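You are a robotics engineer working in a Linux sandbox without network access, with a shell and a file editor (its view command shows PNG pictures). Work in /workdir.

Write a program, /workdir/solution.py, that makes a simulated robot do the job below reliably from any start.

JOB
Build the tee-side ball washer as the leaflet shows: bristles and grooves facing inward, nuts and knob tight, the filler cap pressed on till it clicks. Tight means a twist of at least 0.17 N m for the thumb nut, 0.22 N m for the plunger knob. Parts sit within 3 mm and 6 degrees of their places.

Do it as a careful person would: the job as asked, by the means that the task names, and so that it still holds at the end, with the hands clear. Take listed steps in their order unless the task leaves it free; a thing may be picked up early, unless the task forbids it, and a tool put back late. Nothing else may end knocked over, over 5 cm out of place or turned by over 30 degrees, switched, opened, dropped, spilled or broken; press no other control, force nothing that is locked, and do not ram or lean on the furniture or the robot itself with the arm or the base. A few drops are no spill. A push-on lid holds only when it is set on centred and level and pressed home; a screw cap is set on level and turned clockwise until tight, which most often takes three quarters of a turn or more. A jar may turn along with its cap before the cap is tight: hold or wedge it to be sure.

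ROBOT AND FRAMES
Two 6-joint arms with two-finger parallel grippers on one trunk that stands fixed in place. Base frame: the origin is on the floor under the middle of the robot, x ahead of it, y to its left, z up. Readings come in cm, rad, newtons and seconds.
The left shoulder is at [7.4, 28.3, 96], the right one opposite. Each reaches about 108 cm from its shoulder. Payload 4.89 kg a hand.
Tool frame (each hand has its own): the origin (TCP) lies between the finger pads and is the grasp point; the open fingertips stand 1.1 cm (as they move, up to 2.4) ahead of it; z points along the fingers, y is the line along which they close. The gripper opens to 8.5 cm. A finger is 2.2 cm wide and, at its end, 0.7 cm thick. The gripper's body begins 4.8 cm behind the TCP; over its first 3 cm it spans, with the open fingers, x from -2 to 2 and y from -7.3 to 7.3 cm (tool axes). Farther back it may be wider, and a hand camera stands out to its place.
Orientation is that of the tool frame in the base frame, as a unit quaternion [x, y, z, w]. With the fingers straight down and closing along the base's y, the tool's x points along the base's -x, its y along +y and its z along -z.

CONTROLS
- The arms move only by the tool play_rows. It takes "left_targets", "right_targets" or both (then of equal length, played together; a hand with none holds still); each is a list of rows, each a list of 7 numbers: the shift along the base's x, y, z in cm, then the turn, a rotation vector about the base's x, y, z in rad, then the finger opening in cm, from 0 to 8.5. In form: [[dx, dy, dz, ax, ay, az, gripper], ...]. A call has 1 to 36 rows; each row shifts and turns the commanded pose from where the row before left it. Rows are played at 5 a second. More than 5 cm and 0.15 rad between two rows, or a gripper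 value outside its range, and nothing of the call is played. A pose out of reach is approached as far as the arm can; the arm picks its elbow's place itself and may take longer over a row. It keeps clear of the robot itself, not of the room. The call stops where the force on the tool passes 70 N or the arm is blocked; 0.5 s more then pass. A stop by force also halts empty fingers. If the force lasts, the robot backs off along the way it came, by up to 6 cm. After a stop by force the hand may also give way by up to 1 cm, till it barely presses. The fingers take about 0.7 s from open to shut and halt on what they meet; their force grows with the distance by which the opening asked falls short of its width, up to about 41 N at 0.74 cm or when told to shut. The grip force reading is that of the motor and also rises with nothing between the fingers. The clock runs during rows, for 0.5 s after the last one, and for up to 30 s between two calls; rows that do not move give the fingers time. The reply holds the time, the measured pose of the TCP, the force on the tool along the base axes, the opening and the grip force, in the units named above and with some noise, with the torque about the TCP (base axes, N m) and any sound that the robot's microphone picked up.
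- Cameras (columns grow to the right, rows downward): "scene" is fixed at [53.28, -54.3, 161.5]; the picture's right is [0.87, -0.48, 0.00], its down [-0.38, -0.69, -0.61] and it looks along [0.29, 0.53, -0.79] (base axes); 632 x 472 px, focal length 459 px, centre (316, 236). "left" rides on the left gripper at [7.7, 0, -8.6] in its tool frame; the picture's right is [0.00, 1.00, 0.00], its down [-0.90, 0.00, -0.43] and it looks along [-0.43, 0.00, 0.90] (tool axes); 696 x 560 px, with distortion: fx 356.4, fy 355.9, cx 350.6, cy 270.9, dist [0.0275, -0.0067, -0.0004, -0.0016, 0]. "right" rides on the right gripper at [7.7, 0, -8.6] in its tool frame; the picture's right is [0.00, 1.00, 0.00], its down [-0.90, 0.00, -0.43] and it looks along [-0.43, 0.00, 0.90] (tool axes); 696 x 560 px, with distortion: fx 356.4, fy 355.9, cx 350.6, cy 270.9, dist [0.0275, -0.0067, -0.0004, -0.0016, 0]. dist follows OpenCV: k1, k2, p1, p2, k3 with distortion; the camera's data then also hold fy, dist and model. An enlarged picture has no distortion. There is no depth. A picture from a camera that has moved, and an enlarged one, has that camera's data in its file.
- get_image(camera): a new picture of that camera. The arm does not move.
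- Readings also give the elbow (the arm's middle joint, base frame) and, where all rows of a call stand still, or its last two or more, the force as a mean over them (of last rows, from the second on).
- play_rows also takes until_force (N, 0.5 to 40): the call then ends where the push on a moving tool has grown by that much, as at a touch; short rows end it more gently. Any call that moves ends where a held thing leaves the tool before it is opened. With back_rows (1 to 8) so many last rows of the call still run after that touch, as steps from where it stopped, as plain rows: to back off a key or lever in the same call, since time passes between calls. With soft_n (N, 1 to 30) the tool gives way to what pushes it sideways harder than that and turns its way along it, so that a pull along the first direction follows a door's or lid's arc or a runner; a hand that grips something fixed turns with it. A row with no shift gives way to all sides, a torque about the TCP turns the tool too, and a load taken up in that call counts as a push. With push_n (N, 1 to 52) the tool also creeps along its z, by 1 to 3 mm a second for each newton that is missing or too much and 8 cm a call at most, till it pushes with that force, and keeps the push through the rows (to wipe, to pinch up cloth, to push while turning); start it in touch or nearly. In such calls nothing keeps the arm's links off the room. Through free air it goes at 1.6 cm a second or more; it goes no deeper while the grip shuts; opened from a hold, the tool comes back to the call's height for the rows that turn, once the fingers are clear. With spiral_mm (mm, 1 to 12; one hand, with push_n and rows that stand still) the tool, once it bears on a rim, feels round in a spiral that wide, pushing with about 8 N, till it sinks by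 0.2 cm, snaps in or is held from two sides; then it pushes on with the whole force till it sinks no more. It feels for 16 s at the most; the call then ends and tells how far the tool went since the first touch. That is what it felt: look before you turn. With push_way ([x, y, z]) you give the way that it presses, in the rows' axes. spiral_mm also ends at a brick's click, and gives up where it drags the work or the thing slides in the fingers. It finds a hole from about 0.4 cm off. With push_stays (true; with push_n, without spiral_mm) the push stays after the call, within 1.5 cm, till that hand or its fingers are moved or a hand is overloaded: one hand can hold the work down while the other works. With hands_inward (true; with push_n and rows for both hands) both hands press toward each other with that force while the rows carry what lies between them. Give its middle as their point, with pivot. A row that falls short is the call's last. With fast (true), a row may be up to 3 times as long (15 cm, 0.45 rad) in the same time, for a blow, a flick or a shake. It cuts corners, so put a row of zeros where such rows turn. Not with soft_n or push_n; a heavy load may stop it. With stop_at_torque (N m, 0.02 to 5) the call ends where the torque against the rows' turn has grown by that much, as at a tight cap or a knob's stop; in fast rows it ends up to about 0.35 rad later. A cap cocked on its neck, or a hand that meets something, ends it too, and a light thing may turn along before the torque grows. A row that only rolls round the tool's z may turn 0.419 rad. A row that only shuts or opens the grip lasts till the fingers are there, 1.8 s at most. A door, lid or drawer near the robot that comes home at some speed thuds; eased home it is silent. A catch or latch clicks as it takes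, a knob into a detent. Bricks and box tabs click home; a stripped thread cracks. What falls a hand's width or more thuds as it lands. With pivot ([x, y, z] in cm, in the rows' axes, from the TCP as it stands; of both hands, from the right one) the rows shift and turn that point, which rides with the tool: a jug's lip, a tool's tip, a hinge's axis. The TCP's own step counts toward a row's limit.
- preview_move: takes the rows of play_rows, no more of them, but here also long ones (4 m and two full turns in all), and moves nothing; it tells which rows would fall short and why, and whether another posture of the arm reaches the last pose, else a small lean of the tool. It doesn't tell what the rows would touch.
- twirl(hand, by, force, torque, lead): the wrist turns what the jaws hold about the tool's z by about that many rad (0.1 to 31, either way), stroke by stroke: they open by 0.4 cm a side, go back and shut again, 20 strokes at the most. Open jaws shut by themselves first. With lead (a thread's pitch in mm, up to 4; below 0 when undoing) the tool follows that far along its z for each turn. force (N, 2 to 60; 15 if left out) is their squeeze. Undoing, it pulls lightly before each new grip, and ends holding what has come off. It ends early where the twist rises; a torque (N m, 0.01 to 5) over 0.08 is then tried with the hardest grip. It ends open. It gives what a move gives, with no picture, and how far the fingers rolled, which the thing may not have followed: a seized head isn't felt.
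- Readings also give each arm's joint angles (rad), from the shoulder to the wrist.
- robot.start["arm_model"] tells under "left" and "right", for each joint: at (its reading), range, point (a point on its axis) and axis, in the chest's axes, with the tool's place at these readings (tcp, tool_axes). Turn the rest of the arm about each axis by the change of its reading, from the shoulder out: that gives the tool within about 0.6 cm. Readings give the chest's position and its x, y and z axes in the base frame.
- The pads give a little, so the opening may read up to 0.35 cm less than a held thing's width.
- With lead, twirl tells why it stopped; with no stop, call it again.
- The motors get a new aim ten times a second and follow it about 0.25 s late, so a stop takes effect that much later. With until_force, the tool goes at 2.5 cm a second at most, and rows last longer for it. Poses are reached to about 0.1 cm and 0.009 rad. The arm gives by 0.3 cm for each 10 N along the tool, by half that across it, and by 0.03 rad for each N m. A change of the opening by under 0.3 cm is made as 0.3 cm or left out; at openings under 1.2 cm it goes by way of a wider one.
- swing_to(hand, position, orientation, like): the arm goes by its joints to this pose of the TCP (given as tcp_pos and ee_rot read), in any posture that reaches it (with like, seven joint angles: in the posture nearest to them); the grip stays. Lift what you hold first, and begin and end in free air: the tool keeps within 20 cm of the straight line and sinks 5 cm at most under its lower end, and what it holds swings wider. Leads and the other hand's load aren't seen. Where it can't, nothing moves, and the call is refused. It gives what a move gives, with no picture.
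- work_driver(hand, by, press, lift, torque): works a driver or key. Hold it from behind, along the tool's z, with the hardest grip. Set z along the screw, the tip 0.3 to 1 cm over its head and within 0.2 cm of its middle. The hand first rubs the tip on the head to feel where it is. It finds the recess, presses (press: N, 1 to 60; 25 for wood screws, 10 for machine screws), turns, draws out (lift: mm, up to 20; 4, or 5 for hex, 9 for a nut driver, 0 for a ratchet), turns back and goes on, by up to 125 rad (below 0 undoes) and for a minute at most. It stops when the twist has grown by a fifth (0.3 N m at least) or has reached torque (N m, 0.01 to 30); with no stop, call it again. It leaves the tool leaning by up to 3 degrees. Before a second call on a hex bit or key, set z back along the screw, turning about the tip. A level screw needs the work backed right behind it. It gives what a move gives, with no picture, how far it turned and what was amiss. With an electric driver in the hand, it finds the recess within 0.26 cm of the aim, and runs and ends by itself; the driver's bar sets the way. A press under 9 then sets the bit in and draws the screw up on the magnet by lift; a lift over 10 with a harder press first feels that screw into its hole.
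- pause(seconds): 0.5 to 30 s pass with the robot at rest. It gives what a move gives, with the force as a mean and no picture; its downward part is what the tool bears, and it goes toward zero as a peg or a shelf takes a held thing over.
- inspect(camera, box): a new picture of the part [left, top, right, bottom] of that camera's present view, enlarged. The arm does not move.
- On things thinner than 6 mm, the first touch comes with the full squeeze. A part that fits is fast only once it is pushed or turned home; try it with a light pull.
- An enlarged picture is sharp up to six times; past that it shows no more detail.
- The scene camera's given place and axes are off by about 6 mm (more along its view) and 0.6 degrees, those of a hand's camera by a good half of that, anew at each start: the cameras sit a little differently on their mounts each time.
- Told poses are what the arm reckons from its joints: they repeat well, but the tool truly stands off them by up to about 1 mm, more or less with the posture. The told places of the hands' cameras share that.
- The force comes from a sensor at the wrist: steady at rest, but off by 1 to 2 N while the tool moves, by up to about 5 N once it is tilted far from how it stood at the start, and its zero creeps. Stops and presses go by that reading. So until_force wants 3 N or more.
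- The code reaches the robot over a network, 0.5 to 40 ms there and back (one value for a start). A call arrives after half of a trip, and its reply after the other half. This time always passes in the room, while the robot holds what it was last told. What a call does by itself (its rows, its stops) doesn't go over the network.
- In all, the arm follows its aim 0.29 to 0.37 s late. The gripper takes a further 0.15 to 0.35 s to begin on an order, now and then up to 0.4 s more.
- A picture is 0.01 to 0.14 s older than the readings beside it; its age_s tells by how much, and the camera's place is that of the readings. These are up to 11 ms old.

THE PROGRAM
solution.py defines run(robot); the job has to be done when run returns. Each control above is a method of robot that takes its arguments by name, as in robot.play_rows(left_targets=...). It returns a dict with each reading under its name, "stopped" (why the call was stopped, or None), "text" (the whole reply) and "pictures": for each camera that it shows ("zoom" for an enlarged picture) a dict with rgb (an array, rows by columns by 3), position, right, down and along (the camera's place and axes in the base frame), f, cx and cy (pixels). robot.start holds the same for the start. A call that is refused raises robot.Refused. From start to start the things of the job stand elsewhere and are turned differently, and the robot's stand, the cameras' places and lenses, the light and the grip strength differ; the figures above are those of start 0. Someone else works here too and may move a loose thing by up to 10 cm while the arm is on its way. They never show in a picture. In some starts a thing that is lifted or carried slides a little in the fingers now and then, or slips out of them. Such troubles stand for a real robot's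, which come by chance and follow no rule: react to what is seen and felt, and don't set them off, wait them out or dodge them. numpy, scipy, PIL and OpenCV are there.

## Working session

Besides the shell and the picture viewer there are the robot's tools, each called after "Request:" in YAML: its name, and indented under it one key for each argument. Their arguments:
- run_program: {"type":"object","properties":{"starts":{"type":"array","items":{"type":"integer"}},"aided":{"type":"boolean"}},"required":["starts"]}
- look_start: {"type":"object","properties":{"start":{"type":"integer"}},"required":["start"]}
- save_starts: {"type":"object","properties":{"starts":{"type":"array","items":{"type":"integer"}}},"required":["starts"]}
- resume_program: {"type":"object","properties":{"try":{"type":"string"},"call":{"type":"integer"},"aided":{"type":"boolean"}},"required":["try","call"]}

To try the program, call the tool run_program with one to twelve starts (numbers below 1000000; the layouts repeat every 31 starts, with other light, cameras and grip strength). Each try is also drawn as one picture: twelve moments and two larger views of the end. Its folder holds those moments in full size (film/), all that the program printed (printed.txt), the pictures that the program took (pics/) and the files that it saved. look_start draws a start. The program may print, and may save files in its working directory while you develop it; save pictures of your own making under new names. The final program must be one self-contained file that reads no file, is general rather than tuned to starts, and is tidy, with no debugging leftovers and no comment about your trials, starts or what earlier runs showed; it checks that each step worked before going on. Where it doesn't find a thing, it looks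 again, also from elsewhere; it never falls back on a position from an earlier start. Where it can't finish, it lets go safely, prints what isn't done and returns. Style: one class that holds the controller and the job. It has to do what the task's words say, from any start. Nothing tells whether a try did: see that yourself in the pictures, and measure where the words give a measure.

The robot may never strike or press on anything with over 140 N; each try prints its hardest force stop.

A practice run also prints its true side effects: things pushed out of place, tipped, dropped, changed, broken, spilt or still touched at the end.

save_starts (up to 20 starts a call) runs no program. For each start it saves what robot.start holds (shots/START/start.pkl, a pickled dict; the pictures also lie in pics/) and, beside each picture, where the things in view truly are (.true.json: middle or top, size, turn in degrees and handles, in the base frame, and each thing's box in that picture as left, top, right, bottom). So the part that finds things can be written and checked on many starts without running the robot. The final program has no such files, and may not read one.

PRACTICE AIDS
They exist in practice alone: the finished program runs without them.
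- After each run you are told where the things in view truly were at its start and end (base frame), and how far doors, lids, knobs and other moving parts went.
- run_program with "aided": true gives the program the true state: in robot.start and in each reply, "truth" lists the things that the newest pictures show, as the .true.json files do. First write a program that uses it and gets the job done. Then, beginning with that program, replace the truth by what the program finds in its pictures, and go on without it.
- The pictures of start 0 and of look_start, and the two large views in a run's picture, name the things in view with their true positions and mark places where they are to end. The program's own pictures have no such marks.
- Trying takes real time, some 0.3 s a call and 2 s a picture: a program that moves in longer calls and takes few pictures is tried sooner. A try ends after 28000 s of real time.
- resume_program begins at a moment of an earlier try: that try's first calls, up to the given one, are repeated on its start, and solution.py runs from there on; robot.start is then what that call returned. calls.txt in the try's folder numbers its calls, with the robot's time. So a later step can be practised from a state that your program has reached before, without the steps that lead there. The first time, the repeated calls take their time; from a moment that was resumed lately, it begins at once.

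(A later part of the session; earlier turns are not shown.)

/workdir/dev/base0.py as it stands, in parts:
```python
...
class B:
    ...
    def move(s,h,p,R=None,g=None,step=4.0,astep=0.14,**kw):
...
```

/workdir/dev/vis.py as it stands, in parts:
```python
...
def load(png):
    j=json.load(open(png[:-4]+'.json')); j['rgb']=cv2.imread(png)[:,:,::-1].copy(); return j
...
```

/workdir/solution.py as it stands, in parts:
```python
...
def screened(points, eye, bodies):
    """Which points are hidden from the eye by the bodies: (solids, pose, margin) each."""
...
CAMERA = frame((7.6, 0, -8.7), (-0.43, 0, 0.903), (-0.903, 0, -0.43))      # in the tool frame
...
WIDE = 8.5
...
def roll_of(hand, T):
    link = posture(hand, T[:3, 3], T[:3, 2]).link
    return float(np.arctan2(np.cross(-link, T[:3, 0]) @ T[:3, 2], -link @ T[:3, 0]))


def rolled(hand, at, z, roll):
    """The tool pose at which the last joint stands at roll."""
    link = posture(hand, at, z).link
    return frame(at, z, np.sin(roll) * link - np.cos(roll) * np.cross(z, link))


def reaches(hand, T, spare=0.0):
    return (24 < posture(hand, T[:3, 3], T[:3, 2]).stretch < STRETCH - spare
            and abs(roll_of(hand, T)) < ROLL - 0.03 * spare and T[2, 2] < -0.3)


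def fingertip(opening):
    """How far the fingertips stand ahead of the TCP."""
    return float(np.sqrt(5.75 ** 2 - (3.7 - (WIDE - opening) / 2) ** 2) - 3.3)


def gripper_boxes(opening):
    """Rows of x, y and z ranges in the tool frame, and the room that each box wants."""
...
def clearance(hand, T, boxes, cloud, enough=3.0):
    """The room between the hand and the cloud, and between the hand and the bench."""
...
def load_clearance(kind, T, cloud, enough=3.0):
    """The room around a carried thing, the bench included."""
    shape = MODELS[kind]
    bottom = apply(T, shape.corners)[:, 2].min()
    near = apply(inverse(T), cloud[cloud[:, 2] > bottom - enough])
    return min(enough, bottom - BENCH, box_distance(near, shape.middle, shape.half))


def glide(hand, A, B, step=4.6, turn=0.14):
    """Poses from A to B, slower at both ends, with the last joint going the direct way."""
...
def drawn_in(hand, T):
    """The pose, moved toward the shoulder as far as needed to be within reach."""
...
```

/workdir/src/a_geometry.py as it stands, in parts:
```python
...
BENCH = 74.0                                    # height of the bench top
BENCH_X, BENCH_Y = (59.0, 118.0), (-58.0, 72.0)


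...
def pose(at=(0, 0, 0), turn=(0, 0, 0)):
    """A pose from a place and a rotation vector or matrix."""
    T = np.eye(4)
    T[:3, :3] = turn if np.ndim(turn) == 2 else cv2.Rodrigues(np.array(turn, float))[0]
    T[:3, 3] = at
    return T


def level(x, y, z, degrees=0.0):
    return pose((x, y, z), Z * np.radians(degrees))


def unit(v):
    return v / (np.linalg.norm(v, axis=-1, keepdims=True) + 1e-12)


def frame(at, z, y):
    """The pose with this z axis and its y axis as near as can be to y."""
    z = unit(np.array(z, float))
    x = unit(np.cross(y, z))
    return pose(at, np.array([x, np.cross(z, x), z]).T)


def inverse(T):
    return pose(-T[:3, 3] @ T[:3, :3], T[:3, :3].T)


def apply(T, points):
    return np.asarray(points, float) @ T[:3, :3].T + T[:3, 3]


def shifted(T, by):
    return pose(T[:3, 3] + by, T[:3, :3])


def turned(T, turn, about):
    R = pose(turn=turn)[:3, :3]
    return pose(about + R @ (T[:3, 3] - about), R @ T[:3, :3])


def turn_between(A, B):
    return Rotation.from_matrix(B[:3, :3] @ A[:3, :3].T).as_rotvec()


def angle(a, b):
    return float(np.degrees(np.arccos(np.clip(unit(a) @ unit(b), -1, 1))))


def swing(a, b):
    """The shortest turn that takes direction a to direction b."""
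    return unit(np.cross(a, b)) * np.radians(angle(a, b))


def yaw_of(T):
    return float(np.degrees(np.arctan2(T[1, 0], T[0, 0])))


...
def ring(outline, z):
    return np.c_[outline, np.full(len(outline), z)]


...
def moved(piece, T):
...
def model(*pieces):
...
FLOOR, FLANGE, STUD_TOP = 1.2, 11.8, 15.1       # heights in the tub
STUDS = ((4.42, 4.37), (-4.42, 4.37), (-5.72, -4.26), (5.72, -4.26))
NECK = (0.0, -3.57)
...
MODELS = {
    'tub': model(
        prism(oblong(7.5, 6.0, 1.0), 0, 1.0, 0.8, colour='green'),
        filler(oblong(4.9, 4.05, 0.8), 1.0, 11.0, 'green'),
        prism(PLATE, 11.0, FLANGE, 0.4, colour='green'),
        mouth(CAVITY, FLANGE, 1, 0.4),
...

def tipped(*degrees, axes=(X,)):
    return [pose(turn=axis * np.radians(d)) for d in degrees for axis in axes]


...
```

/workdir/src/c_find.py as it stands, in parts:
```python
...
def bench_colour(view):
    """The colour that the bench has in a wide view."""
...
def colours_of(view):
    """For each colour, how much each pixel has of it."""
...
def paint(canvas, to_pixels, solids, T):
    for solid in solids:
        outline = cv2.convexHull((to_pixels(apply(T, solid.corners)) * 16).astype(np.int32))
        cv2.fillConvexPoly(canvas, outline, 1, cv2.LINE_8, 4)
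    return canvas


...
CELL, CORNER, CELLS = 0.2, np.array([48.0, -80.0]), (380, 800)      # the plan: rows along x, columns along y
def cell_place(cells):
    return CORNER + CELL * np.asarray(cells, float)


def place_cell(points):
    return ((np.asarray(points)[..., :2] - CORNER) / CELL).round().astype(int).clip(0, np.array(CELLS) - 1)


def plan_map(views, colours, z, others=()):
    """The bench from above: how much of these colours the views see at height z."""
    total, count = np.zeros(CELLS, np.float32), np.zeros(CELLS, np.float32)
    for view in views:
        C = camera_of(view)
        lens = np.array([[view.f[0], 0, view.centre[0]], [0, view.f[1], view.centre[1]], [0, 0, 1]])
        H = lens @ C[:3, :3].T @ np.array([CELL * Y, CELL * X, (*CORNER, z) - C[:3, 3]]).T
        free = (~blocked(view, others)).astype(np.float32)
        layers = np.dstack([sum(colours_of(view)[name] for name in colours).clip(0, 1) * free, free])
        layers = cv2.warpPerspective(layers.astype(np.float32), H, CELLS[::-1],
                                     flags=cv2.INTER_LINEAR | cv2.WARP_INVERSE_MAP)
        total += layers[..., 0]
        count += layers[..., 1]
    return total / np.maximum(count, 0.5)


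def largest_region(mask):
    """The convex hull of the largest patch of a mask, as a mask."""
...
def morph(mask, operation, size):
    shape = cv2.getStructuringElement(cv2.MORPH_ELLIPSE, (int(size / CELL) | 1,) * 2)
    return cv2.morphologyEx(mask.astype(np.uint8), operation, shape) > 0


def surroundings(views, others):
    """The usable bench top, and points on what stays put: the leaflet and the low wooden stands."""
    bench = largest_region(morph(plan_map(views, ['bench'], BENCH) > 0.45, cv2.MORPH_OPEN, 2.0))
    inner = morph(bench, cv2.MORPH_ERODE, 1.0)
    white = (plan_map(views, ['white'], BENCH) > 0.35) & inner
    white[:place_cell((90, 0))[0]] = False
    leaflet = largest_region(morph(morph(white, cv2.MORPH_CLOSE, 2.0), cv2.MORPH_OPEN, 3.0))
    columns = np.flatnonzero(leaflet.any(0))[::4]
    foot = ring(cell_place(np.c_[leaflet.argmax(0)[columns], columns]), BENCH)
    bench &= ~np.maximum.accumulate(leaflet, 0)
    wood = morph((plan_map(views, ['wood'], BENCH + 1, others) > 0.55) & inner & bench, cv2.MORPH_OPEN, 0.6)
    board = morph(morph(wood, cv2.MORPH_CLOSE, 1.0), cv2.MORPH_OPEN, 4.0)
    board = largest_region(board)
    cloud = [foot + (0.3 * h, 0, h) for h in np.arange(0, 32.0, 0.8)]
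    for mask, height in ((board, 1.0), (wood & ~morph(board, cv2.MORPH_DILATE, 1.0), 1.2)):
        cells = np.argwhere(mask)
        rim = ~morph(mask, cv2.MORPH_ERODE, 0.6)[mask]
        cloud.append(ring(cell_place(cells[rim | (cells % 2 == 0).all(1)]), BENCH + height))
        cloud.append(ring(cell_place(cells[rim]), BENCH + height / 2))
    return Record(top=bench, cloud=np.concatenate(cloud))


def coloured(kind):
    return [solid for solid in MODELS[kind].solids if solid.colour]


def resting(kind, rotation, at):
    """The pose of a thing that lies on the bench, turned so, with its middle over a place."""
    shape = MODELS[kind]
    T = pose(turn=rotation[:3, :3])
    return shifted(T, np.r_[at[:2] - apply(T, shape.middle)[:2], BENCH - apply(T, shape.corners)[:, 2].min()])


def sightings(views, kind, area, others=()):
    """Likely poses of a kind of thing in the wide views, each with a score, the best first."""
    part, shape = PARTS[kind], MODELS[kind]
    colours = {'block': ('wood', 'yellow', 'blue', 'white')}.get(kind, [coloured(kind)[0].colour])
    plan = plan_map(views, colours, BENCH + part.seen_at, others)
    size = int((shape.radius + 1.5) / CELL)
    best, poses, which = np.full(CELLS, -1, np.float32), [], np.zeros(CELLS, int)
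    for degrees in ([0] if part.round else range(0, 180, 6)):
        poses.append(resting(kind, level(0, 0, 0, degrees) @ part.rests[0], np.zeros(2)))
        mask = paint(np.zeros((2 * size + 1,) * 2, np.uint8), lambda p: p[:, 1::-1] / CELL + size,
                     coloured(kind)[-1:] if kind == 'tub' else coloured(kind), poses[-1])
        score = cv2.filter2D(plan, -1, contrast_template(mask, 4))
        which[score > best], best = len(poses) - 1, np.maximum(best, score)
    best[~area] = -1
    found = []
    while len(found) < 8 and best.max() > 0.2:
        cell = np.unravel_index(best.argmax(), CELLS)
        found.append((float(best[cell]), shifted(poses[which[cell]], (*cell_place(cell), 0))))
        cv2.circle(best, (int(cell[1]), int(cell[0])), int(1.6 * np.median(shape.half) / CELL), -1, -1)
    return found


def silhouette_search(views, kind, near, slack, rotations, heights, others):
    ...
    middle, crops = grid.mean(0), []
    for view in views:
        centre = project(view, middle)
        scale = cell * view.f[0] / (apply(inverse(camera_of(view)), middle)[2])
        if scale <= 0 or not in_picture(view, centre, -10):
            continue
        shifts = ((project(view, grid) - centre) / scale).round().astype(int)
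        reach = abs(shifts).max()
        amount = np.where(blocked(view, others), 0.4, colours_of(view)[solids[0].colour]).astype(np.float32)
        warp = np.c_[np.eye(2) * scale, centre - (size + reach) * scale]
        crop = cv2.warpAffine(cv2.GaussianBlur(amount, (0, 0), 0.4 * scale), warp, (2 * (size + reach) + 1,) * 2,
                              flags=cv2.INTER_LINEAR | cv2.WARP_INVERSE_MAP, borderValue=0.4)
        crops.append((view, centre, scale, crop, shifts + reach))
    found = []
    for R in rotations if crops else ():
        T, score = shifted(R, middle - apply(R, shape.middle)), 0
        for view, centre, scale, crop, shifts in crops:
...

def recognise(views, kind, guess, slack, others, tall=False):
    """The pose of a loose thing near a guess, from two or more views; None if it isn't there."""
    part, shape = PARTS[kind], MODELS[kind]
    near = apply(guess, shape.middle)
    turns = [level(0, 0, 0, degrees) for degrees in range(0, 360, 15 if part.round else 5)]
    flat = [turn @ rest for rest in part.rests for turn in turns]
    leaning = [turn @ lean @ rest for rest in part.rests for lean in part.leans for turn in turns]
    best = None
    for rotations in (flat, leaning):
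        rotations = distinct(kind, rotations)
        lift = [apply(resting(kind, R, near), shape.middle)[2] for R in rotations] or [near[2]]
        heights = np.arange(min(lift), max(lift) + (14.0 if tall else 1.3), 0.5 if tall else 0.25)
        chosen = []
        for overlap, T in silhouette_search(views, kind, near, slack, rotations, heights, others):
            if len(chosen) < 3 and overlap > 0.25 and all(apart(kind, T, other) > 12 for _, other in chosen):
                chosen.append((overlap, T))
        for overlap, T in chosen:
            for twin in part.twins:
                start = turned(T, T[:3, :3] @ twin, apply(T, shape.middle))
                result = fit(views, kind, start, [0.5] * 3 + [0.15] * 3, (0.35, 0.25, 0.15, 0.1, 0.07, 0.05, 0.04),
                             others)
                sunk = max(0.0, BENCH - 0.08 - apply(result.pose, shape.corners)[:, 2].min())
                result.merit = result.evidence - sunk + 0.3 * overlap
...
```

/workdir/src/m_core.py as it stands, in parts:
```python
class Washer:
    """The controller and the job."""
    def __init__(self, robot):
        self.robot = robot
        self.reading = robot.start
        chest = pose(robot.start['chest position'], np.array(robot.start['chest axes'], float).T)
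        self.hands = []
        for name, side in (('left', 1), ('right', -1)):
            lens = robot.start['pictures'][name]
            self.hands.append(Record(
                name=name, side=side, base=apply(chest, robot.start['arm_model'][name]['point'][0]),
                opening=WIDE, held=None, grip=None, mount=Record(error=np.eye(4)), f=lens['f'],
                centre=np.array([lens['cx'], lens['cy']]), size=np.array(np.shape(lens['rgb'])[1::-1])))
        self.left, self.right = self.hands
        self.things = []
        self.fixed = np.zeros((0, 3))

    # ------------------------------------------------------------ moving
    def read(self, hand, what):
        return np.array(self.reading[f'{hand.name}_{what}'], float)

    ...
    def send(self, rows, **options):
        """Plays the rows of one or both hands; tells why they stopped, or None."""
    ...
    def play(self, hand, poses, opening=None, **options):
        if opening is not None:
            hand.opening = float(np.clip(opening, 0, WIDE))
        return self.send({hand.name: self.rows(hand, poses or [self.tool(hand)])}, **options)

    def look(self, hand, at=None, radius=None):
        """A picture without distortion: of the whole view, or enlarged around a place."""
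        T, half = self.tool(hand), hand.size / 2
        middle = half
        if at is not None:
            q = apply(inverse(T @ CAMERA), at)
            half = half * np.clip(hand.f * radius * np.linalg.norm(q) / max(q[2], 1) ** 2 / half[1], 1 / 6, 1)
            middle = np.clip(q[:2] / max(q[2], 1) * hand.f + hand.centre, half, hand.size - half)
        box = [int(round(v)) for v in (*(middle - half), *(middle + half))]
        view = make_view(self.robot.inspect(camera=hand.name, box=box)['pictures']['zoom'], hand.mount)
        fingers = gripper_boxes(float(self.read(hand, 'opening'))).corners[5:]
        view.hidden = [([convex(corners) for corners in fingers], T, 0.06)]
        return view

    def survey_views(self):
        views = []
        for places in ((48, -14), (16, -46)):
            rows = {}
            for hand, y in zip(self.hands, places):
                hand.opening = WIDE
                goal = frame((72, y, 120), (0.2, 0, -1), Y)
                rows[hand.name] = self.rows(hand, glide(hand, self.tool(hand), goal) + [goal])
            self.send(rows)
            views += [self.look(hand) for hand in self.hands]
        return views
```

View /workdir/dev/a.png

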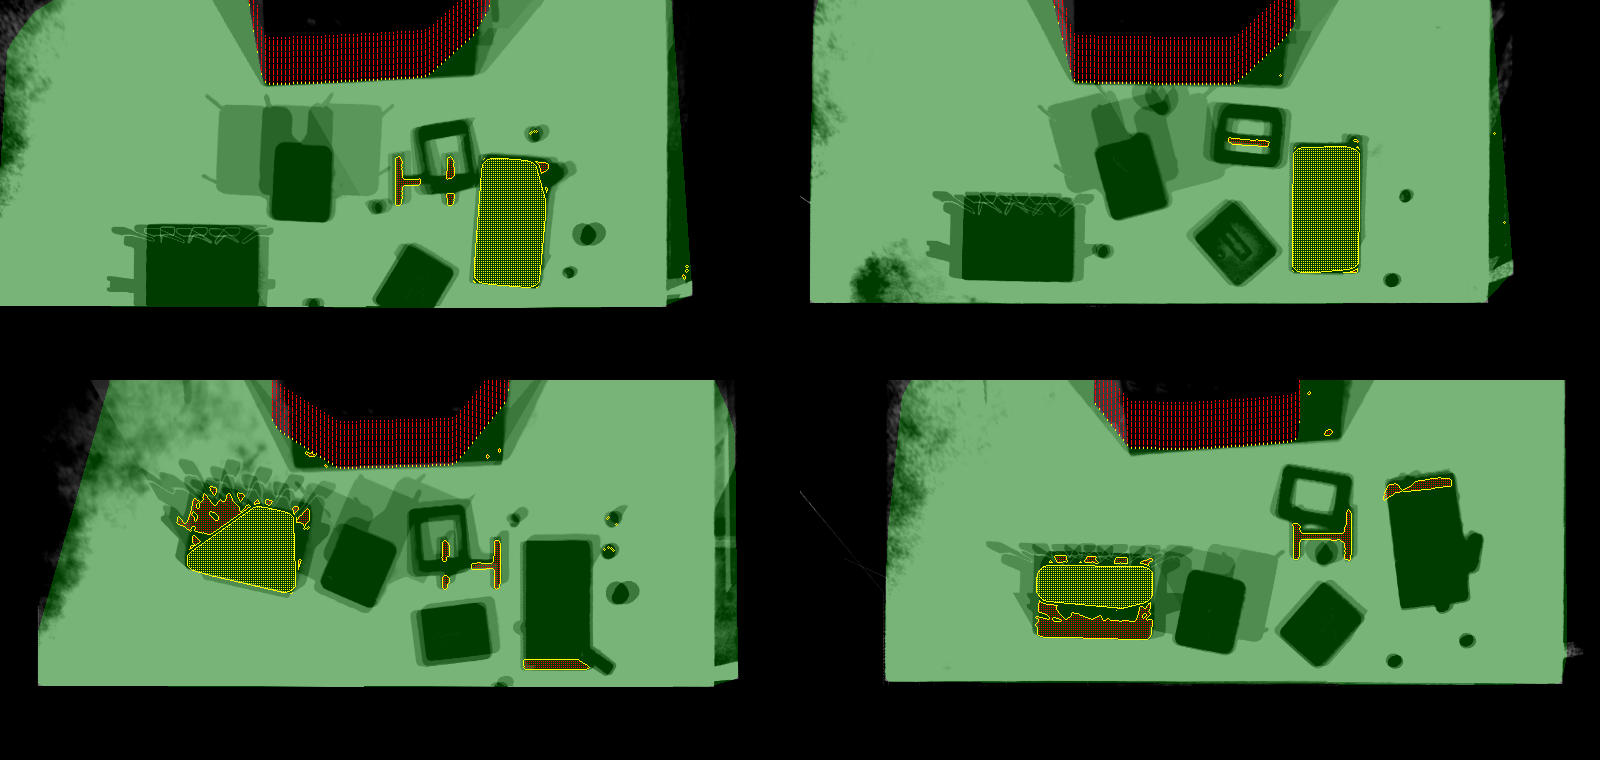

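```bash
cd /workdir/src && python - <<'EOF'
p='/workdir/src/a_geometry.py'; s=open(p).read()
s=s[:s.index("def tipped(")].rstrip()+"\n"
s=s.replace("BENCH_X, BENCH_Y = (59.0, 118.0), (-58.0, 72.0)\n","")
s+='''RACKED = ([('strip', level(x, 4.25, 0.6)) for x in (7.5, 2.5, -2.5, -7.5)]
          + [('rail', level(x, -4.0, 0.6)) for x in (-4.05, -8.55)] + [('paddle', level(5.0, -4.0, 0.6))])
MODELS['rack'] = model(MODELS['block'], *[moved(MODELS[kind], T) for kind, T in RACKED])


# ---------------------------------------------------------------- the parts and their places

def tipped(*degrees, axes=(X,)):
    return [pose(turn=axis * np.radians(d)) for d in degrees for axis in axes]


def lying(*rolls):
    return [pose(turn=X * np.pi / 2) @ level(0, 0, 0, roll) for roll in rolls]


def grip(at, across, width, depth, cost=0.0):
    """The pads close along across on the point at, their tips up to depth beyond it."""
    return Record(at=np.array(at, float), across=across, width=width, depth=depth, cost=cost)


def part(name, colour, seen_at, rests=tipped(0), leans=(), twins=(), alike=(), round=False, grips=(),
         entry=0.0, drop=0.0, lean=0.0):
    """What the job knows of a kind of thing.

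    seen_at: the height of its top as it lies; rests: the attitudes in which it can lie; leans: further tips
    when it leans on something; twins: half turns that keep its outline but not its details; alike: half
    turns that change nothing; entry: the height in the tub at which it meets its slot or stud; drop: how far
    above its seat it may be let go; lean: by how many degrees the tool may lean as it puts the part in.
    """
    return Record(name=name, colour=colour, seen_at=seen_at, rests=rests, leans=leans, round=round, grips=grips,
                  twins=[0 * Z, *(np.pi * axis for axis in twins)], alike=[np.pi * axis for axis in alike],
                  entry=entry, drop=drop, lean=lean)


ASLANT = tipped(-30, -15, 15, 30)
PARTS = {
    'tub': part('tub', 'green', FLANGE, twins=[Z]),
    'rack': part('brush block', 'blue', 11.5),
    'strip': part('brush strip', 'blue', 0.8, lying(180, 0, 76, -76), ASLANT, entry=FLANGE, drop=6.0, lean=55,
                  grips=[grip((0, 0, 10.8), Y, 0.65, 0.8), grip((0, 0, 10.8), X, 2.2, 0.8, 1.0)]),
    'rail': part('guide rail', 'white', 1.4, lying(0, 90), ASLANT, [Z], [X], entry=FLANGE, drop=6.0, lean=55,
                 grips=[grip((0, 0, z), across, width, 0.8) for z in (10.8, 0.8)
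                        for across, width in ((X, 1.6), (Y, 2.2))]),
    'paddle': part('paddle', 'yellow', 0.8, lying(0), ASLANT, [Y], [Z], entry=FLOOR + 11.6, drop=4.0, lean=55,
                   grips=[grip((0, 0, 12.9), Y, 1.0, 1.0), grip((0, 0, 12.9), X, 6.0, 1.0, 1.0)]),
    'gasket': part('gasket', 'red', 0.8, leans=tipped(-8, 8, axes=(X, Y)), twins=[Z], alike=[Y], entry=STUD_TOP,
                   drop=2.0, lean=45,
                   grips=[grip((aside, side * 4.565, 0.2), Y, 1.79, 0.2, abs(aside) / 2)
                          for side in (1, -1) for aside in (0, -2.2, 2.2)]
                   + [grip((side * 5.64, aside, 0.2), X, 2.36, 0.2, 0.5 + abs(aside) / 2)
                      for side in (1, -1) for aside in (0, -1.8, 1.8)]),
    'cover': part('cover', 'green', 1.6, leans=tipped(-10, 10, axes=(X, Y)), twins=[Z], entry=STUD_TOP + 0.2,
                  lean=25, grips=[grip((0, 0, 2.5), Y, 2.6, 0.65), grip((0, 0, 2.5), X, 7.58, 0.65, 1.5)]),
    'nut': part('thumb nut', 'brass', 1.2, tipped(0, 90), tipped(15, 30, 60), [X], round=True, entry=STUD_TOP,
                grips=[grip((0, 0, 0.64), Y, 2.28, 0.38)]),
    'cap': part('filler cap', 'black', 1.3, tipped(0, 90), tipped(15, 30, 60), [X], round=True, entry=14.5,
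                grips=[grip((0, 0, 0.75), Y, 2.4, 0.45)]),
    'bumper': part('bumper', 'black', 1.1, tipped(0, 90), tipped(-36, -18, 18, 36) + tipped(-14, 14, axes=(Y,)),
                   alike=[X, Y, Z], entry=17.5, lean=12,
                   grips=[grip((x, 0, 0.45), Y, 2.8, 0.33, abs(x)) for x in (0, -1.2, 1.2, -2.4, 2.4)]
                   + [grip((0, 0, 0.45), X, 7.6, 0.33, 2.0)]),
    'knob': part('knob', 'red', 2.8, tipped(0, 74, 180), tipped(-25, 25), round=True, entry=17.5,
                 grips=[grip((0, 0, 2.8), Y, 3.88, 1.1)]),
}
STEPS = ([('strip', level(x, y, FLOOR, 0 if y > 0 else 180)) for y in (3.13, -3.13) for x in (1.35, -1.35)]
         + [('rail', level(3.42, 0, FLOOR)), ('rail', level(-3.42, 0, FLOOR, 180)), ('paddle', level(0, 0, FLOOR)),
            ('gasket', level(0, 0, FLANGE)), ('cover', level(0, 0, FLANGE + 0.4))]
         + [('nut', level(*STUDS[k], FLANGE + 2.0)) for k in (0, 2, 1, 3)]
         + [('cap', level(*NECK, FLANGE + 2.0)), ('bumper', level(0, 0, FLANGE + 3.6)),
            ('knob', level(0, 0, FLANGE + 4.5))])
'''
open(p,'w').write(s)

p='/workdir/src/c_find.py'; s=open(p).read()
a=s.index("def surroundings("); b=s.index("def resting(")
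s=s[:a]+'''def surroundings(views, others):
    """The usable bench top, and points on what stays put: the leaflet and the low wooden stands."""
    plain = plan_map(views, ['bench'], BENCH, others) > 0.7
    (x0, y0), (x1, y1) = place_cell((68, -45)), place_cell((100, 50))
    rows = np.flatnonzero(morph(plain[:, y0:y1].mean(1, keepdims=True) > 0.3, cv2.MORPH_OPEN, 2.0))
    columns = np.flatnonzero(morph(plain[x0:x1].mean(0, keepdims=True) > 0.7, cv2.MORPH_OPEN, 2.0))
    bench = np.zeros(CELLS, bool)
    bench[rows.min(initial=x0):rows.max(initial=x1), columns.min(initial=y0):columns.max(initial=y1)] = True
    white = (plan_map(views, ['white'], BENCH, others) > 0.45) & bench
    white[:place_cell((92, 0))[0]] = False
    leaflet = largest_region(morph(white, cv2.MORPH_CLOSE, 2.0))
    columns = np.flatnonzero(leaflet.any(0))[::4]
    foot = ring(cell_place(np.c_[leaflet.argmax(0)[columns], columns]), BENCH)
    bench &= ~np.maximum.accumulate(leaflet, 0)
    wood = (plan_map(views, ['wood'], BENCH + 1, others) > 0.55) & morph(bench, cv2.MORPH_ERODE, 1.5)
    wood = morph(wood, cv2.MORPH_OPEN, 0.6)
    count, labels = cv2.connectedComponents(wood.astype(np.uint8))
    wood &= (np.bincount(labels.ravel(), minlength=count) * CELL ** 2 > 2.0)[labels]
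    board = largest_region(morph(wood, cv2.MORPH_OPEN, 4.0))
    if board.any():
        corners = cv2.boxPoints(cv2.minAreaRect(cv2.findNonZero(board.astype(np.uint8))))
        board = cv2.fillConvexPoly(np.zeros(CELLS, np.uint8), corners.round().astype(np.int32), 1) > 0
    cloud = [foot + (0.3 * h, 0, h) for h in np.arange(0, 32.0, 0.8)]
    for mask, height in ((board, 1.0), (wood & ~morph(board, cv2.MORPH_DILATE, 1.5), 1.2)):
        cells = np.argwhere(mask)
        rim = ~morph(mask, cv2.MORPH_ERODE, 0.6)[mask]
        cloud.append(ring(cell_place(cells[rim | (cells % 2 == 0).all(1)]), BENCH + height))
        cloud.append(ring(cell_place(cells[rim]), BENCH + height / 2))
    return Record(top=bench, cloud=np.concatenate(cloud))


def coloured(kind):
    return [solid for solid in MODELS[kind].solids if solid.colour == PARTS[kind].colour]


'''+s[b:]
s=s.replace("""    colours = {'block': ('wood', 'yellow', 'blue', 'white')}.get(kind, [coloured(kind)[0].colour])
    plan = plan_map(views, colours, BENCH + part.seen_at, others)
""","""    plan = plan_map(views, [part.colour], BENCH + part.seen_at, others)
""")
s=s.replace("""    for degrees in ([0] if part.round else range(0, 180, 6)):""","""    for degrees in [0] if part.round else range(0, 360 if kind == 'rack' else 180, 6):""")
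s=s.replace("""        mask = paint(np.zeros((2 * size + 1,) * 2, np.uint8), lambda p: p[:, 1::-1] / CELL + size,
                     coloured(kind)[-1:] if kind == 'tub' else coloured(kind), poses[-1])
""","""        tops = [s for s in coloured(kind) if apply(poses[-1], s.corners)[:, 2].max() > BENCH + part.seen_at - 1.5]
        mask = paint(np.zeros((2 * size + 1,) * 2, np.uint8), lambda p: p[:, 1::-1] / CELL + size, tops, poses[-1])
""")
s=s.replace("while len(found) < 8 and best.max() > 0.2:","while len(found) < 8 and best.max() > 0.15:")
s=s.replace("int(1.6 * np.median(shape.half) / CELL), -1, -1)","int(min(4, 1.6 * np.median(shape.half)) / CELL), -1, -1)")
s=s.replace("colours_of(view)[solids[0].colour]","colours_of(view)[PARTS[kind].colour]")
s=s.replace("""def plan_map(views, colours, z, others=()):
    \"\"\"The bench from above: how much of these colours the views see at height z.\"\"\"""","""def plan_map(views, colour, z, others=()):
    \"\"\"The bench from above: how much of a colour the views see at height z.\"\"\"""")
s=s.replace("sum(colours_of(view)[name] for name in colours).clip(0, 1) * free","colours_of(view)[colour] * free")
s=s.replace("['bench']","'bench'").replace("['white']","'white'").replace("['wood']","'wood'").replace("[part.colour]","part.colour")
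open(p,'w').write(s)
EOF
cat > e_plan.py <<'EOF'


# ---------------------------------------------------------------- grasps

def grasps(kind, T):
    """Tool poses that take a thing from above or aslant, each with its grip and a cost."""
    part, R = PARTS[kind], T[:3, :3]
    for hold in part.grips:
        at, tip = apply(T, hold.at), fingertip(hold.width)
        across = [R @ hold.across]
        if part.round:
            first = unit(np.cross(Z, R[:, 2])) if 3 < angle(R[:, 2], Z) < 177 else R[:, 1]
            across = [pose(turn=R[:, 2] * a)[:3, :3] @ first for a in np.radians(np.arange(0, 180, 15))]
        for y in across:
            if abs(y[2]) > 0.5:
                continue
            down = unit(y * y[2] - Z)
            square = [z for z in (R[:, 2], -R[:, 2]) if z[2] < -0.5 and abs(z @ y) < 0.1]
            slants = [pose(turn=y * a)[:3, :3] @ down for a in np.radians(np.arange(-64, 65, 8))]
            for z in square + [z for z in slants if all(angle(z, other) > 4 for other in square)]:
                G = frame(at, z, y)
                slope, steep = G[2, 0], -z[2]
                height = at[2] - BENCH - 0.07 - abs(y[2]) * (hold.width / 2 + 1.4)
                asides = [0.0]
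                if abs(slope) > 0.2:
                    asides.append(np.sign(slope) * max(0.0, 1.1 - min(height, 1.0) / (abs(slope) + steep)))
                for aside in set(asides):
                    deepest = min(hold.depth, (height - 1.1 * abs(slope) + aside * slope) / steep)
                    for depth in (deepest, deepest - 0.1, deepest - 0.25, deepest - 0.45):
                        if depth < min(0.3 * hold.depth, 0.3):
                            break
                        tool = shifted(G, z * (depth - tip) + G[:3, 0] * aside)
                        cost = hold.cost + angle(z, -Z) / 20 + 2 * (1 - depth / hold.depth) + 0.5 * abs(aside)
                        for half_turn in (0, 180):
                            yield Record(tool=tool @ level(0, 0, 0, half_turn), hold=hold, cost=cost, aside=aside)


def forms(kind, T, step=15):
    """The poses that count as the same as T."""
    part, middle = PARTS[kind], MODELS[kind].middle
    if part.round:
        return [T @ level(0, 0, 0, degrees) for degrees in range(0, 360, step)]
    return [T] + [T @ turned(np.eye(4), turn, middle) for turn in part.alike]


def gripped(kind, T, hold):
    """A thing's pose in the tool frame once the pads have centred and squared it."""
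    at, across = apply(T, hold.at), T[:3, :3] @ hold.across
    if PARTS[kind].round:
        across = unit(Y - T[:3, 2] * T[1, 2])
    return shifted(turned(T, swing(across, Y * np.sign(across[1])), at), -Y * at[1])


def set_down_attitudes(kind, T, across):
    """The attitudes in which a held thing can be set down, each with a cost: upright is best."""
    part, axis = PARTS[kind], T[:3, 2]
    ups = [(rest[2, :3], 0.0) for rest in part.rests[:1]] if part.lean < 50 else []
    ups += [(-up, cost) for up, cost in ups if any(abs(turn[2]) < 0.1 for turn in part.alike)]
    if part.round:
        sideways = unit(np.cross(across, axis))
        sideways = T[:3, :3].T @ sideways * np.sign(sideways[2] + 1e-6)
        rise = part.rests[1][2, 2]
        ups.append((sideways * np.sqrt(1 - rise ** 2) + Z * rise, 6.0 if axis[2] < -0.5 else 12.0))
    ups.append((T[2, :3] if part.lean >= 50 or axis[2] < -0.9 else None, 14.0))
    for up, cost in ups:
        if up is not None:
            yield turned(T, swing(T[:3, :3] @ up, Z), T[:3, 3]), cost
EOF
python - <<'EOF'
p='/workdir/src/m_core.py'; s=open(p).read()
s=s[:s.index("    def survey_views")]
s=s.replace("""        self.things = []
        self.fixed = np.zeros((0, 3))
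""","""        self.things = []                        # each with a kind, a pose and a state
        self.tub = None
        self.bench = Record(top=np.ones(CELLS, bool), cloud=np.zeros((0, 3)))
        self.misses = []                        # places where a close look found nothing
        self.surveys = 0
""")
s=s.replace("opening=WIDE, held=None, grip=None, mount=Record(error=np.eye(4)), f=lens['f'],","opening=WIDE, held=None, mount=Record(error=np.eye(4), bench=None), f=lens['f'],")
a=s.index("    def look(")
look=s[a:]
s=s[:a]+'''    def move(self, hand, poses, opening=None, **options):
        """Plays a move that has to run to its end."""
        stopped = self.play(hand, poses, opening, **options)
        if stopped:
            raise RuntimeError(stopped)

    def cloud(self, without=()):
        """Points on everything that stands on the bench."""
        return np.concatenate([self.bench.cloud] + [apply(thing.pose, MODELS[thing.kind].cloud)
                                                    for thing in self.others(*without)])

    def others(self, *without):
        return [thing for thing in self.things if thing.state != 'held' and not any(thing is w for w in without)]

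    def room(self, hand, T, boxes, cloud):
        """The room that the hand and its load have at a pose."""
        room = min(clearance(hand, T, boxes, cloud))
        if hand.held:
            room = min(room, load_clearance(hand.held.kind, T @ hand.held.in_hand, cloud))
        return room

    def route(self, hand, goal, opening):
        """Poses that lead to a goal over everything that stands in the way."""
        start, cloud = self.tool(hand), self.cloud()
        boxes = gripper_boxes(hand.held.hold.width if hand.held else max(opening, hand.opening))
        ends = [(T[:3, 3], self.room(hand, T, boxes, cloud)) for T in (start, goal)]

        def free(T):
            wanted = min([2.2] + [room - 0.15 + 0.25 * np.linalg.norm(T[:2, 3] - at[:2]) for at, room in ends])
            return reaches(hand, T, -0.5) and self.room(hand, T, boxes, cloud) >= wanted

        for height in [0, *np.arange(min(start[2, 3], goal[2, 3]) + 3, 124, 3.0)]:
            corners = [start, *(drawn_in(hand, shifted(T, Z * (height - T[2, 3])))
                                for T in (start, goal) if T[2, 3] < height), goal]
            legs = list(zip(corners, corners[1:]))
            if all(free(T) for a, b in legs for T in glide(hand, a, b, 2.0, 0.12)[:-1]):
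                return [T for a, b in legs for T in glide(hand, a, b)]
        raise RuntimeError(f'the {hand.name} hand has no free way')

    def travel(self, hand, goal, opening=None):
        """Takes a hand to a pose, once the other one is out of its way."""
        other = self.right if hand is self.left else self.left
        if self.tool(other)[1, 3] * other.side < 44 or self.tool(other)[0, 3] > 56:
            self.park(other)
        self.go(hand, goal, opening)

    def go(self, hand, goal, opening=None):
        opening = hand.opening if opening is None else opening
        self.move(hand, self.route(hand, goal, opening) + [goal], opening)
        if np.linalg.norm(self.tool(hand)[:3, 3] - goal[:3, 3]) > 1.0:
            raise RuntimeError(f'the {hand.name} hand fell short')

    def park(self, hand):
        roll = np.clip(roll_of(hand, self.tool(hand)), -2.0, 2.0)
        self.go(hand, rolled(hand, np.array([46.0, 47.0 * hand.side, 108.0]), -Z, roll))

    # ------------------------------------------------------------ looking

'''+look+'''    def viewpoint(self, hand, at, distance, unlike=(), roll=None, without=()):
        """A tool pose from which the camera sees a place, from another side than the given eyes."""
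        now, cloud, boxes = self.tool(hand), self.cloud(), gripper_boxes(WIDE)
        wish, keen = (roll_of(hand, now), 0.8) if roll is None else (roll, 5.0)
        outward = unit((at - hand.base) * (1, 1, 0))
        options = []
        for lean in np.radians((0, 16, 32, 46, 58, -16)):
            z = outward * np.sin(lean) - Z * np.cos(lean)
            for turn in (np.clip(wish, -2.8, 2.8), *np.linspace(-2.8, 2.8, 9)):
                R = rolled(hand, at - z * 10, z, turn)[:3, :3]
                for aside in (0, -0.38, 0.38):
                    ray = R @ unit(np.array([-0.25, aside, 1]))
                    for far in (1, 1.35, 1.8):
                        T = pose(at - ray * distance * far - R @ CAMERA[:3, 3], R)
                        alike = sum(max(0, 36 - angle(ray, at - eye)) / 4 for eye in unlike)
                        options.append(((angle(ray, -Z) / 25) ** 2 + keen * abs(turn - wish) + alike + 4 * (far - 1)
                                        + abs(lean) + np.linalg.norm(T[:3, 3] - now[:3, 3]) / 40, T))
        bodies = [(MODELS[o.kind].solids, o.pose, 0.8) for o in self.others(*without) if o.state != 'loose']
        usable = []
        for _, T in sorted(options, key=lambda option: option[0]):
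            if reaches(hand, T, 1.0) and T[2, 3] > BENCH + 8 and min(clearance(hand, T, boxes, cloud)) > 2.2:
                if not screened(at[None] + Z, (T @ CAMERA)[:3, 3], bodies)[0]:
                    return T
                usable.append(T)
        if not usable:
            raise RuntimeError(f'the {hand.name} camera cannot get near enough')
        return usable[0]

    def close_views(self, hand, at, radius, count=2, without=()):
        views = []
        for _ in range(count):
            eyes = [view.told[:3, 3] for view in views]
            self.travel(hand, self.viewpoint(hand, at, 17 + 0.7 * radius, eyes, without=without), WIDE)
            views.append(self.look(hand, at, radius))
        return views

    def wide_views(self):
        """Four pictures of the whole bench; each further survey takes them from elsewhere."""
        x, slant, shift = ((69, 0.05, 0), (66, 0.12, -6), (73, 0.0, 6))[self.surveys % 3]
        self.surveys += 1
        views = []
        for places in ((44, -16), (15, -45)):
            rows = {}
            for hand, y in zip(self.hands, places):
                goal = frame((x, y + shift, 121), (slant, 0, -1), Y)
                way, hand.opening = self.route(hand, goal, WIDE), WIDE
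                rows[hand.name] = self.rows(hand, way + [goal])
            self.send(rows)
            views += [self.look(hand) for hand in self.hands]
        for k, hand in enumerate(self.hands):
            hand.mount.bench = np.mean([bench_colour(view) for view in views[k::2]], 0)
        return views

    def add(self, kind, T, state):
        self.things.append(Record(kind=kind, pose=T, state=state))
        return self.things[-1]

    def standing(self, views, kind, others=()):
        """The pose of the tub or the brush block, which stand level on the bench; None if it isn't seen."""
        best = None
        for _, T in sightings(views, kind, self.bench.top, others)[:2]:
            for twin in PARTS[kind].twins:
                result = fit(views, kind, T @ pose(turn=twin), (1, 1, 1e-4, 1e-5, 1e-5, 0.1),
                             (1.0, 0.8, 0.6, 0.4, 0.3, 0.2), others)
                if best is None or result.evidence > best.evidence:
                    best = result
        return best.pose if best and best.found > 0.4 else None

    def set_tub(self, T):
        for thing in self.things:
            if thing.state == 'fitted':
                thing.pose = T @ inverse(self.tub.pose) @ thing.pose
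        self.tub.pose = T

    def calibrate(self, hand, rolls):
        """Finds how the hand's camera truly sits, from views of the tub all round."""
        at, views = apply(self.tub.pose, (0, 0, FLANGE + 0.5)), []
        if roll_of(hand, self.tool(hand)) > 0:
            rolls = rolls[::-1]
        for k, roll in enumerate(rolls):
            eyes = [view.told[:3, 3] for view in views[-1:]]
            self.travel(hand, self.viewpoint(hand, at, (21, 32)[k % 2], eyes, roll, [self.tub]), WIDE)
            views.append(self.look(hand, at, 9.5))
        results = []
        for twin in PARTS['tub'].twins:
            hand.mount.error, before = hand.mount.error.copy(), hand.mount.error
            results.append(fit(views, 'tub', self.tub.pose @ pose(turn=twin), (1, 1, 1e-4, 1e-5, 1e-5, 0.1),
                               (1.0, 0.7, 0.5, 0.35, 0.25, 0.15, 0.1, 0.07, 0.05, 0.04, 0.04),
                               self.others(self.tub), mount=hand.mount))
            results[-1].error, hand.mount.error = hand.mount.error, before
        best = max(results, key=lambda result: result.found)
        if best.found < 0.7:
            raise RuntimeError('the tub does not show clearly')
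        hand.mount.error = best.error
        self.set_tub(best.pose)
        return best

    def take_stock(self, views):
        """Finds the loose parts in the wide views."""
        self.things = [thing for thing in self.things if thing.state != 'loose']
        self.bench = surroundings(views, self.others())
        area = morph(self.bench.top, cv2.MORPH_ERODE, 1.0)
        for kind in ('cover', 'gasket', 'paddle', 'strip', 'rail', 'knob', 'bumper', 'cap', 'nut'):
            wanted = sum(k == kind for k, _ in STEPS) - sum(thing.kind == kind for thing in self.things)
            if wanted <= 0:
                continue
            ranked, others = [], self.others()
            for score, T in sightings(views, kind, area, others)[:wanted + 2]:
                result = recognise(views, kind, T, 0.8, others, quick=True)
                at = apply(T, MODELS[kind].middle)
                score -= 0.2 * sum(k == kind and np.linalg.norm((at - p)[:2]) < 1.5 for k, p in self.misses)
                ranked.append((score + 0.5 * result.overlap, result.pose) if result else (score, T))
            for score, T in sorted(ranked, key=lambda item: -item[0])[:wanted]:
                if score > 0.25:
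                    self.add(kind, T, 'loose')

    def nearer_hand(self, at):
        return min(self.hands, key=lambda hand: np.linalg.norm((at - hand.base)[:2]) - 6 * (hand is self.right))

    def locate(self, thing):
        """Measures a loose thing from near by; tells whether it is there."""
        shape = MODELS[thing.kind]
        at = apply(thing.pose, shape.middle)
        views = self.close_views(self.nearer_hand(at), at, shape.radius + 2.5, without=[thing])
        result = recognise(views, thing.kind, thing.pose, 1.6, self.others(thing))
        if result:
            thing.pose = result.pose
        return result

    def find(self, kind):
        """A thing of this kind that is still to be fitted, with its pose measured."""
        for _ in range(4):
            for thing in [t for t in self.things if t.kind == kind and t.state in ('racked', 'loose')]:
                if thing.state == 'racked' or self.locate(thing):
                    return thing
                self.misses.append((kind, apply(thing.pose, MODELS[kind].middle)))
                self.things = [other for other in self.things if other is not thing]
            self.take_stock(self.wide_views())
        raise RuntimeError(f'the {PARTS[kind].name} is not to be seen')

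    def get_bearings(self):
        """Finds the tub and the brush block, sets the cameras right and finds the other parts."""
        for _ in range(3):
            views = self.wide_views()
            tub = self.standing(views, 'tub')
            rack = None if tub is None else self.standing(views, 'rack', [Record(kind='tub', pose=tub)])
            if rack is not None:
                break
        else:
            raise RuntimeError('the tub or the brush block is not to be seen')
        self.tub = self.add('tub', tub, 'standing')
        block = self.add('rack', rack, 'standing')
        self.bench = surroundings(views, self.others())
        for hand in self.hands[::-1]:
            self.calibrate(hand, (-2.2, -0.7, 0.7, 2.2))
        at = apply(rack, (0, 0, 9))
        close = self.close_views(self.nearer_hand(at), at, 14, without=[block])
        rack = fit(close, 'rack', rack, (1, 1, 1e-4, 1e-5, 1e-5, 0.1), (0.8, 0.6, 0.4, 0.3, 0.2, 0.12), [self.tub]).pose
        block.kind, block.pose = 'block', rack
        for kind, T in RACKED:
            self.add(kind, rack @ T, 'racked')
        self.take_stock(views)
'''
open(p,'w').write(s)
p='/workdir/src/c_find.py'; s=open(p).read()
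s=s.replace("def recognise(views, kind, guess, slack, others, tall=False):","def recognise(views, kind, guess, slack, others, tall=False, quick=False):")
s=s.replace("for rotations in (flat, leaning):","for rotations in [flat] if quick else [flat, leaning]:")
s=s.replace("if len(chosen) < 3 and overlap","if len(chosen) < (1 if quick else 3) and overlap")
open(p,'w').write(s)
EOF
cd /workdir; cat > dev/tail.py <<'EOF'


# ================= dev tail
import pickle, time, traceback, json
np.set_printoptions(precision=3, suppress=True, linewidth=200)
LOG = open('log.txt', 'w')
def log(*a):
    print(f'[{W.robot.n} {W.reading["clock"]:.0f}s]', *a, file=LOG, flush=True)
def ps(T): return f"{T[:3,3].round(2)} yaw {yaw_of(T):.1f} tilt {angle(T[:3,2],Z):.1f}"
def fs(r): return 'None' if r is None else f"{ps(r.pose)} found {r.found:.2f} n {r.count} cr {r.creases:.2f} ev {r.evidence:.2f} ov {getattr(r,'overlap',0):.2f}"
def extra(r):
    return ' | '.join(l for l in r['text'].split('\n') if l and not l.startswith(('left', 'right', 'clock', 'chest', 'truth', 'picture')))[:400]
def state(hand):
    r = W.reading; h = hand.name
    return f"{r[h+'_tcp_pos']} F {r[h+'_force']} T {r[h+'_ft_torque']} op {r[h+'_opening']} gf {r[h+'_grip_force']} {extra(r)}"
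class Proxy:
    def __init__(s, robot, n): s.r = robot; s.n = n; s.start = robot.start; s.Refused = robot.Refused; s.truth = {}
    def __getattr__(s, name):
        f = getattr(s.r, name)
        def g(**kw):
            out = f(**kw); s.n += 1
            opts = {k: v for k, v in kw.items() if not k.endswith('targets')}
            if name in ('inspect', 'get_image'):
                if out.get('truth'): s.truth = out['truth']
            elif out.get('stopped') or opts or extra(out):
                W.reading = out
                h = kw.get('hand') or ('left' if 'left_targets' in kw else 'right')
                log('   call', name, h, opts, state(W.left if h == 'left' else W.right))
            return out
        return g
def save_state(tag):
    d = {k: v for k, v in W.__dict__.items() if k not in ('robot', 'reading')}
    pickle.dump((d, W.reading | {'pictures': None}), open(f'state_{W.robot.n}.pkl', 'wb')); log('SAVED', tag)
def wrap(name, before=None, after=None):
    f = getattr(Washer, name)
    def g(self, *a, **k):
        if before: before(self, *a, **k)
        t = time.process_time()
        try: r = f(self, *a, **k)
        except Exception as e:
            log('   EXC in', name, repr(e)); raise
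        if after: after(self, r, time.process_time() - t, *a, **k)
        return r
    setattr(Washer, name, g)
_fit = fit
VIEWS = []
def fit(views, kind, T, *a, **k):
    r = _fit(views, kind, T, *a, **k)
    if k.get('axes') is not None or len(views) == 1:
        log('   fit', kind, [v.n for v in views], fs(r), 'moved', (r.pose[:3, 3] - T[:3, 3]).round(2), np.degrees(turn_between(T, r.pose)).round(1))
        pickle.dump(([(v.n, v.mount, v.hidden) for v in views], kind, T, a, k, r), open(f'fit_{views[-1].n}_{kind}.pkl', 'wb'))
    return r
_recognise = recognise
def recognise(views, kind, *a, **k):
    t = time.process_time(); r = _recognise(views, kind, *a, **k)
    if not k.get('quick'):
        log('   recognise', kind, [v.n for v in views], fs(r), f'{time.process_time()-t:.1f}s')
        pickle.dump(([(v.n, v.mount, v.hidden) for v in views], kind, None, a, k, r), open(f'rec_{views[-1].n}_{kind}.pkl', 'wb'))
    return r
def _tag(self, r, t, *a, **k): r.n = self.robot.n
wrap('look', after=_tag)
wrap('calibrate', after=lambda s, r, t, hand, *a: log('calibrate', hand.name, fs(r), hand.mount.error[:3, 3], turn_between(np.eye(4), hand.mount.error) * 1000))
def _stock(s, r, t, views):
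    pickle.dump(([(v.n, v.mount, v.hidden) for v in views], s.things, s.bench), open(f'stock_{s.robot.n}.pkl', 'wb'))
    log(f'stock {t:.1f}s', [v.n for v in views], '; '.join(f"{x.kind} {apply(x.pose, MODELS[x.kind].middle).round(1)} {yaw_of(x.pose):.0f}/{angle(x.pose[:3,2],Z):.0f}" for x in s.things if x.state in ('loose', 'standing')))
wrap('take_stock', after=_stock)
def begin(robot, resume=None):
    global W
    if resume:
        W = Washer.__new__(Washer); d, reading = pickle.load(open(resume, 'rb')); W.__dict__.update(d)
        W.robot = Proxy(robot, int(resume.split('_')[-1][:-4])); W.reading = reading
    else:
        W = Washer(Proxy(robot, 0))
    return W
EOF
cat > dev/build.sh <<'EOF'
#!/bin/bash
cd /workdir; cat $(ls src/[a-y]_*.py) ${1:+dev/tail.py dev/$1} > solution.py; python -m py_compile solution.py && wc -l solution.py
EOF
cat > dev/x1.py <<'EOF'
def run(robot):
    w=begin(robot)
    try:
        w.get_bearings()
        save_state('bearings')
        for t in list(w.things):
            if t.state=='loose': w.locate(t)
        save_state('located')
        h=w.left; T=rolled(h,np.array([70.,20,105]),-Z,1.0); w.travel(h,T)
        for ax in range(3):
            out=[]
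            for i in range(14):
                row=[0,0,0,0,0,0,8.5]; row[ax]=0.02
                w.send({'left':[row]}); out.append(w.tool(h)[:3,3]-T[:3,3])
            log(np.array(out).T)
    except Exception: log(traceback.format_exc())
EOF
dev/build.sh x1.py
```

```text
1291 solution.py
```

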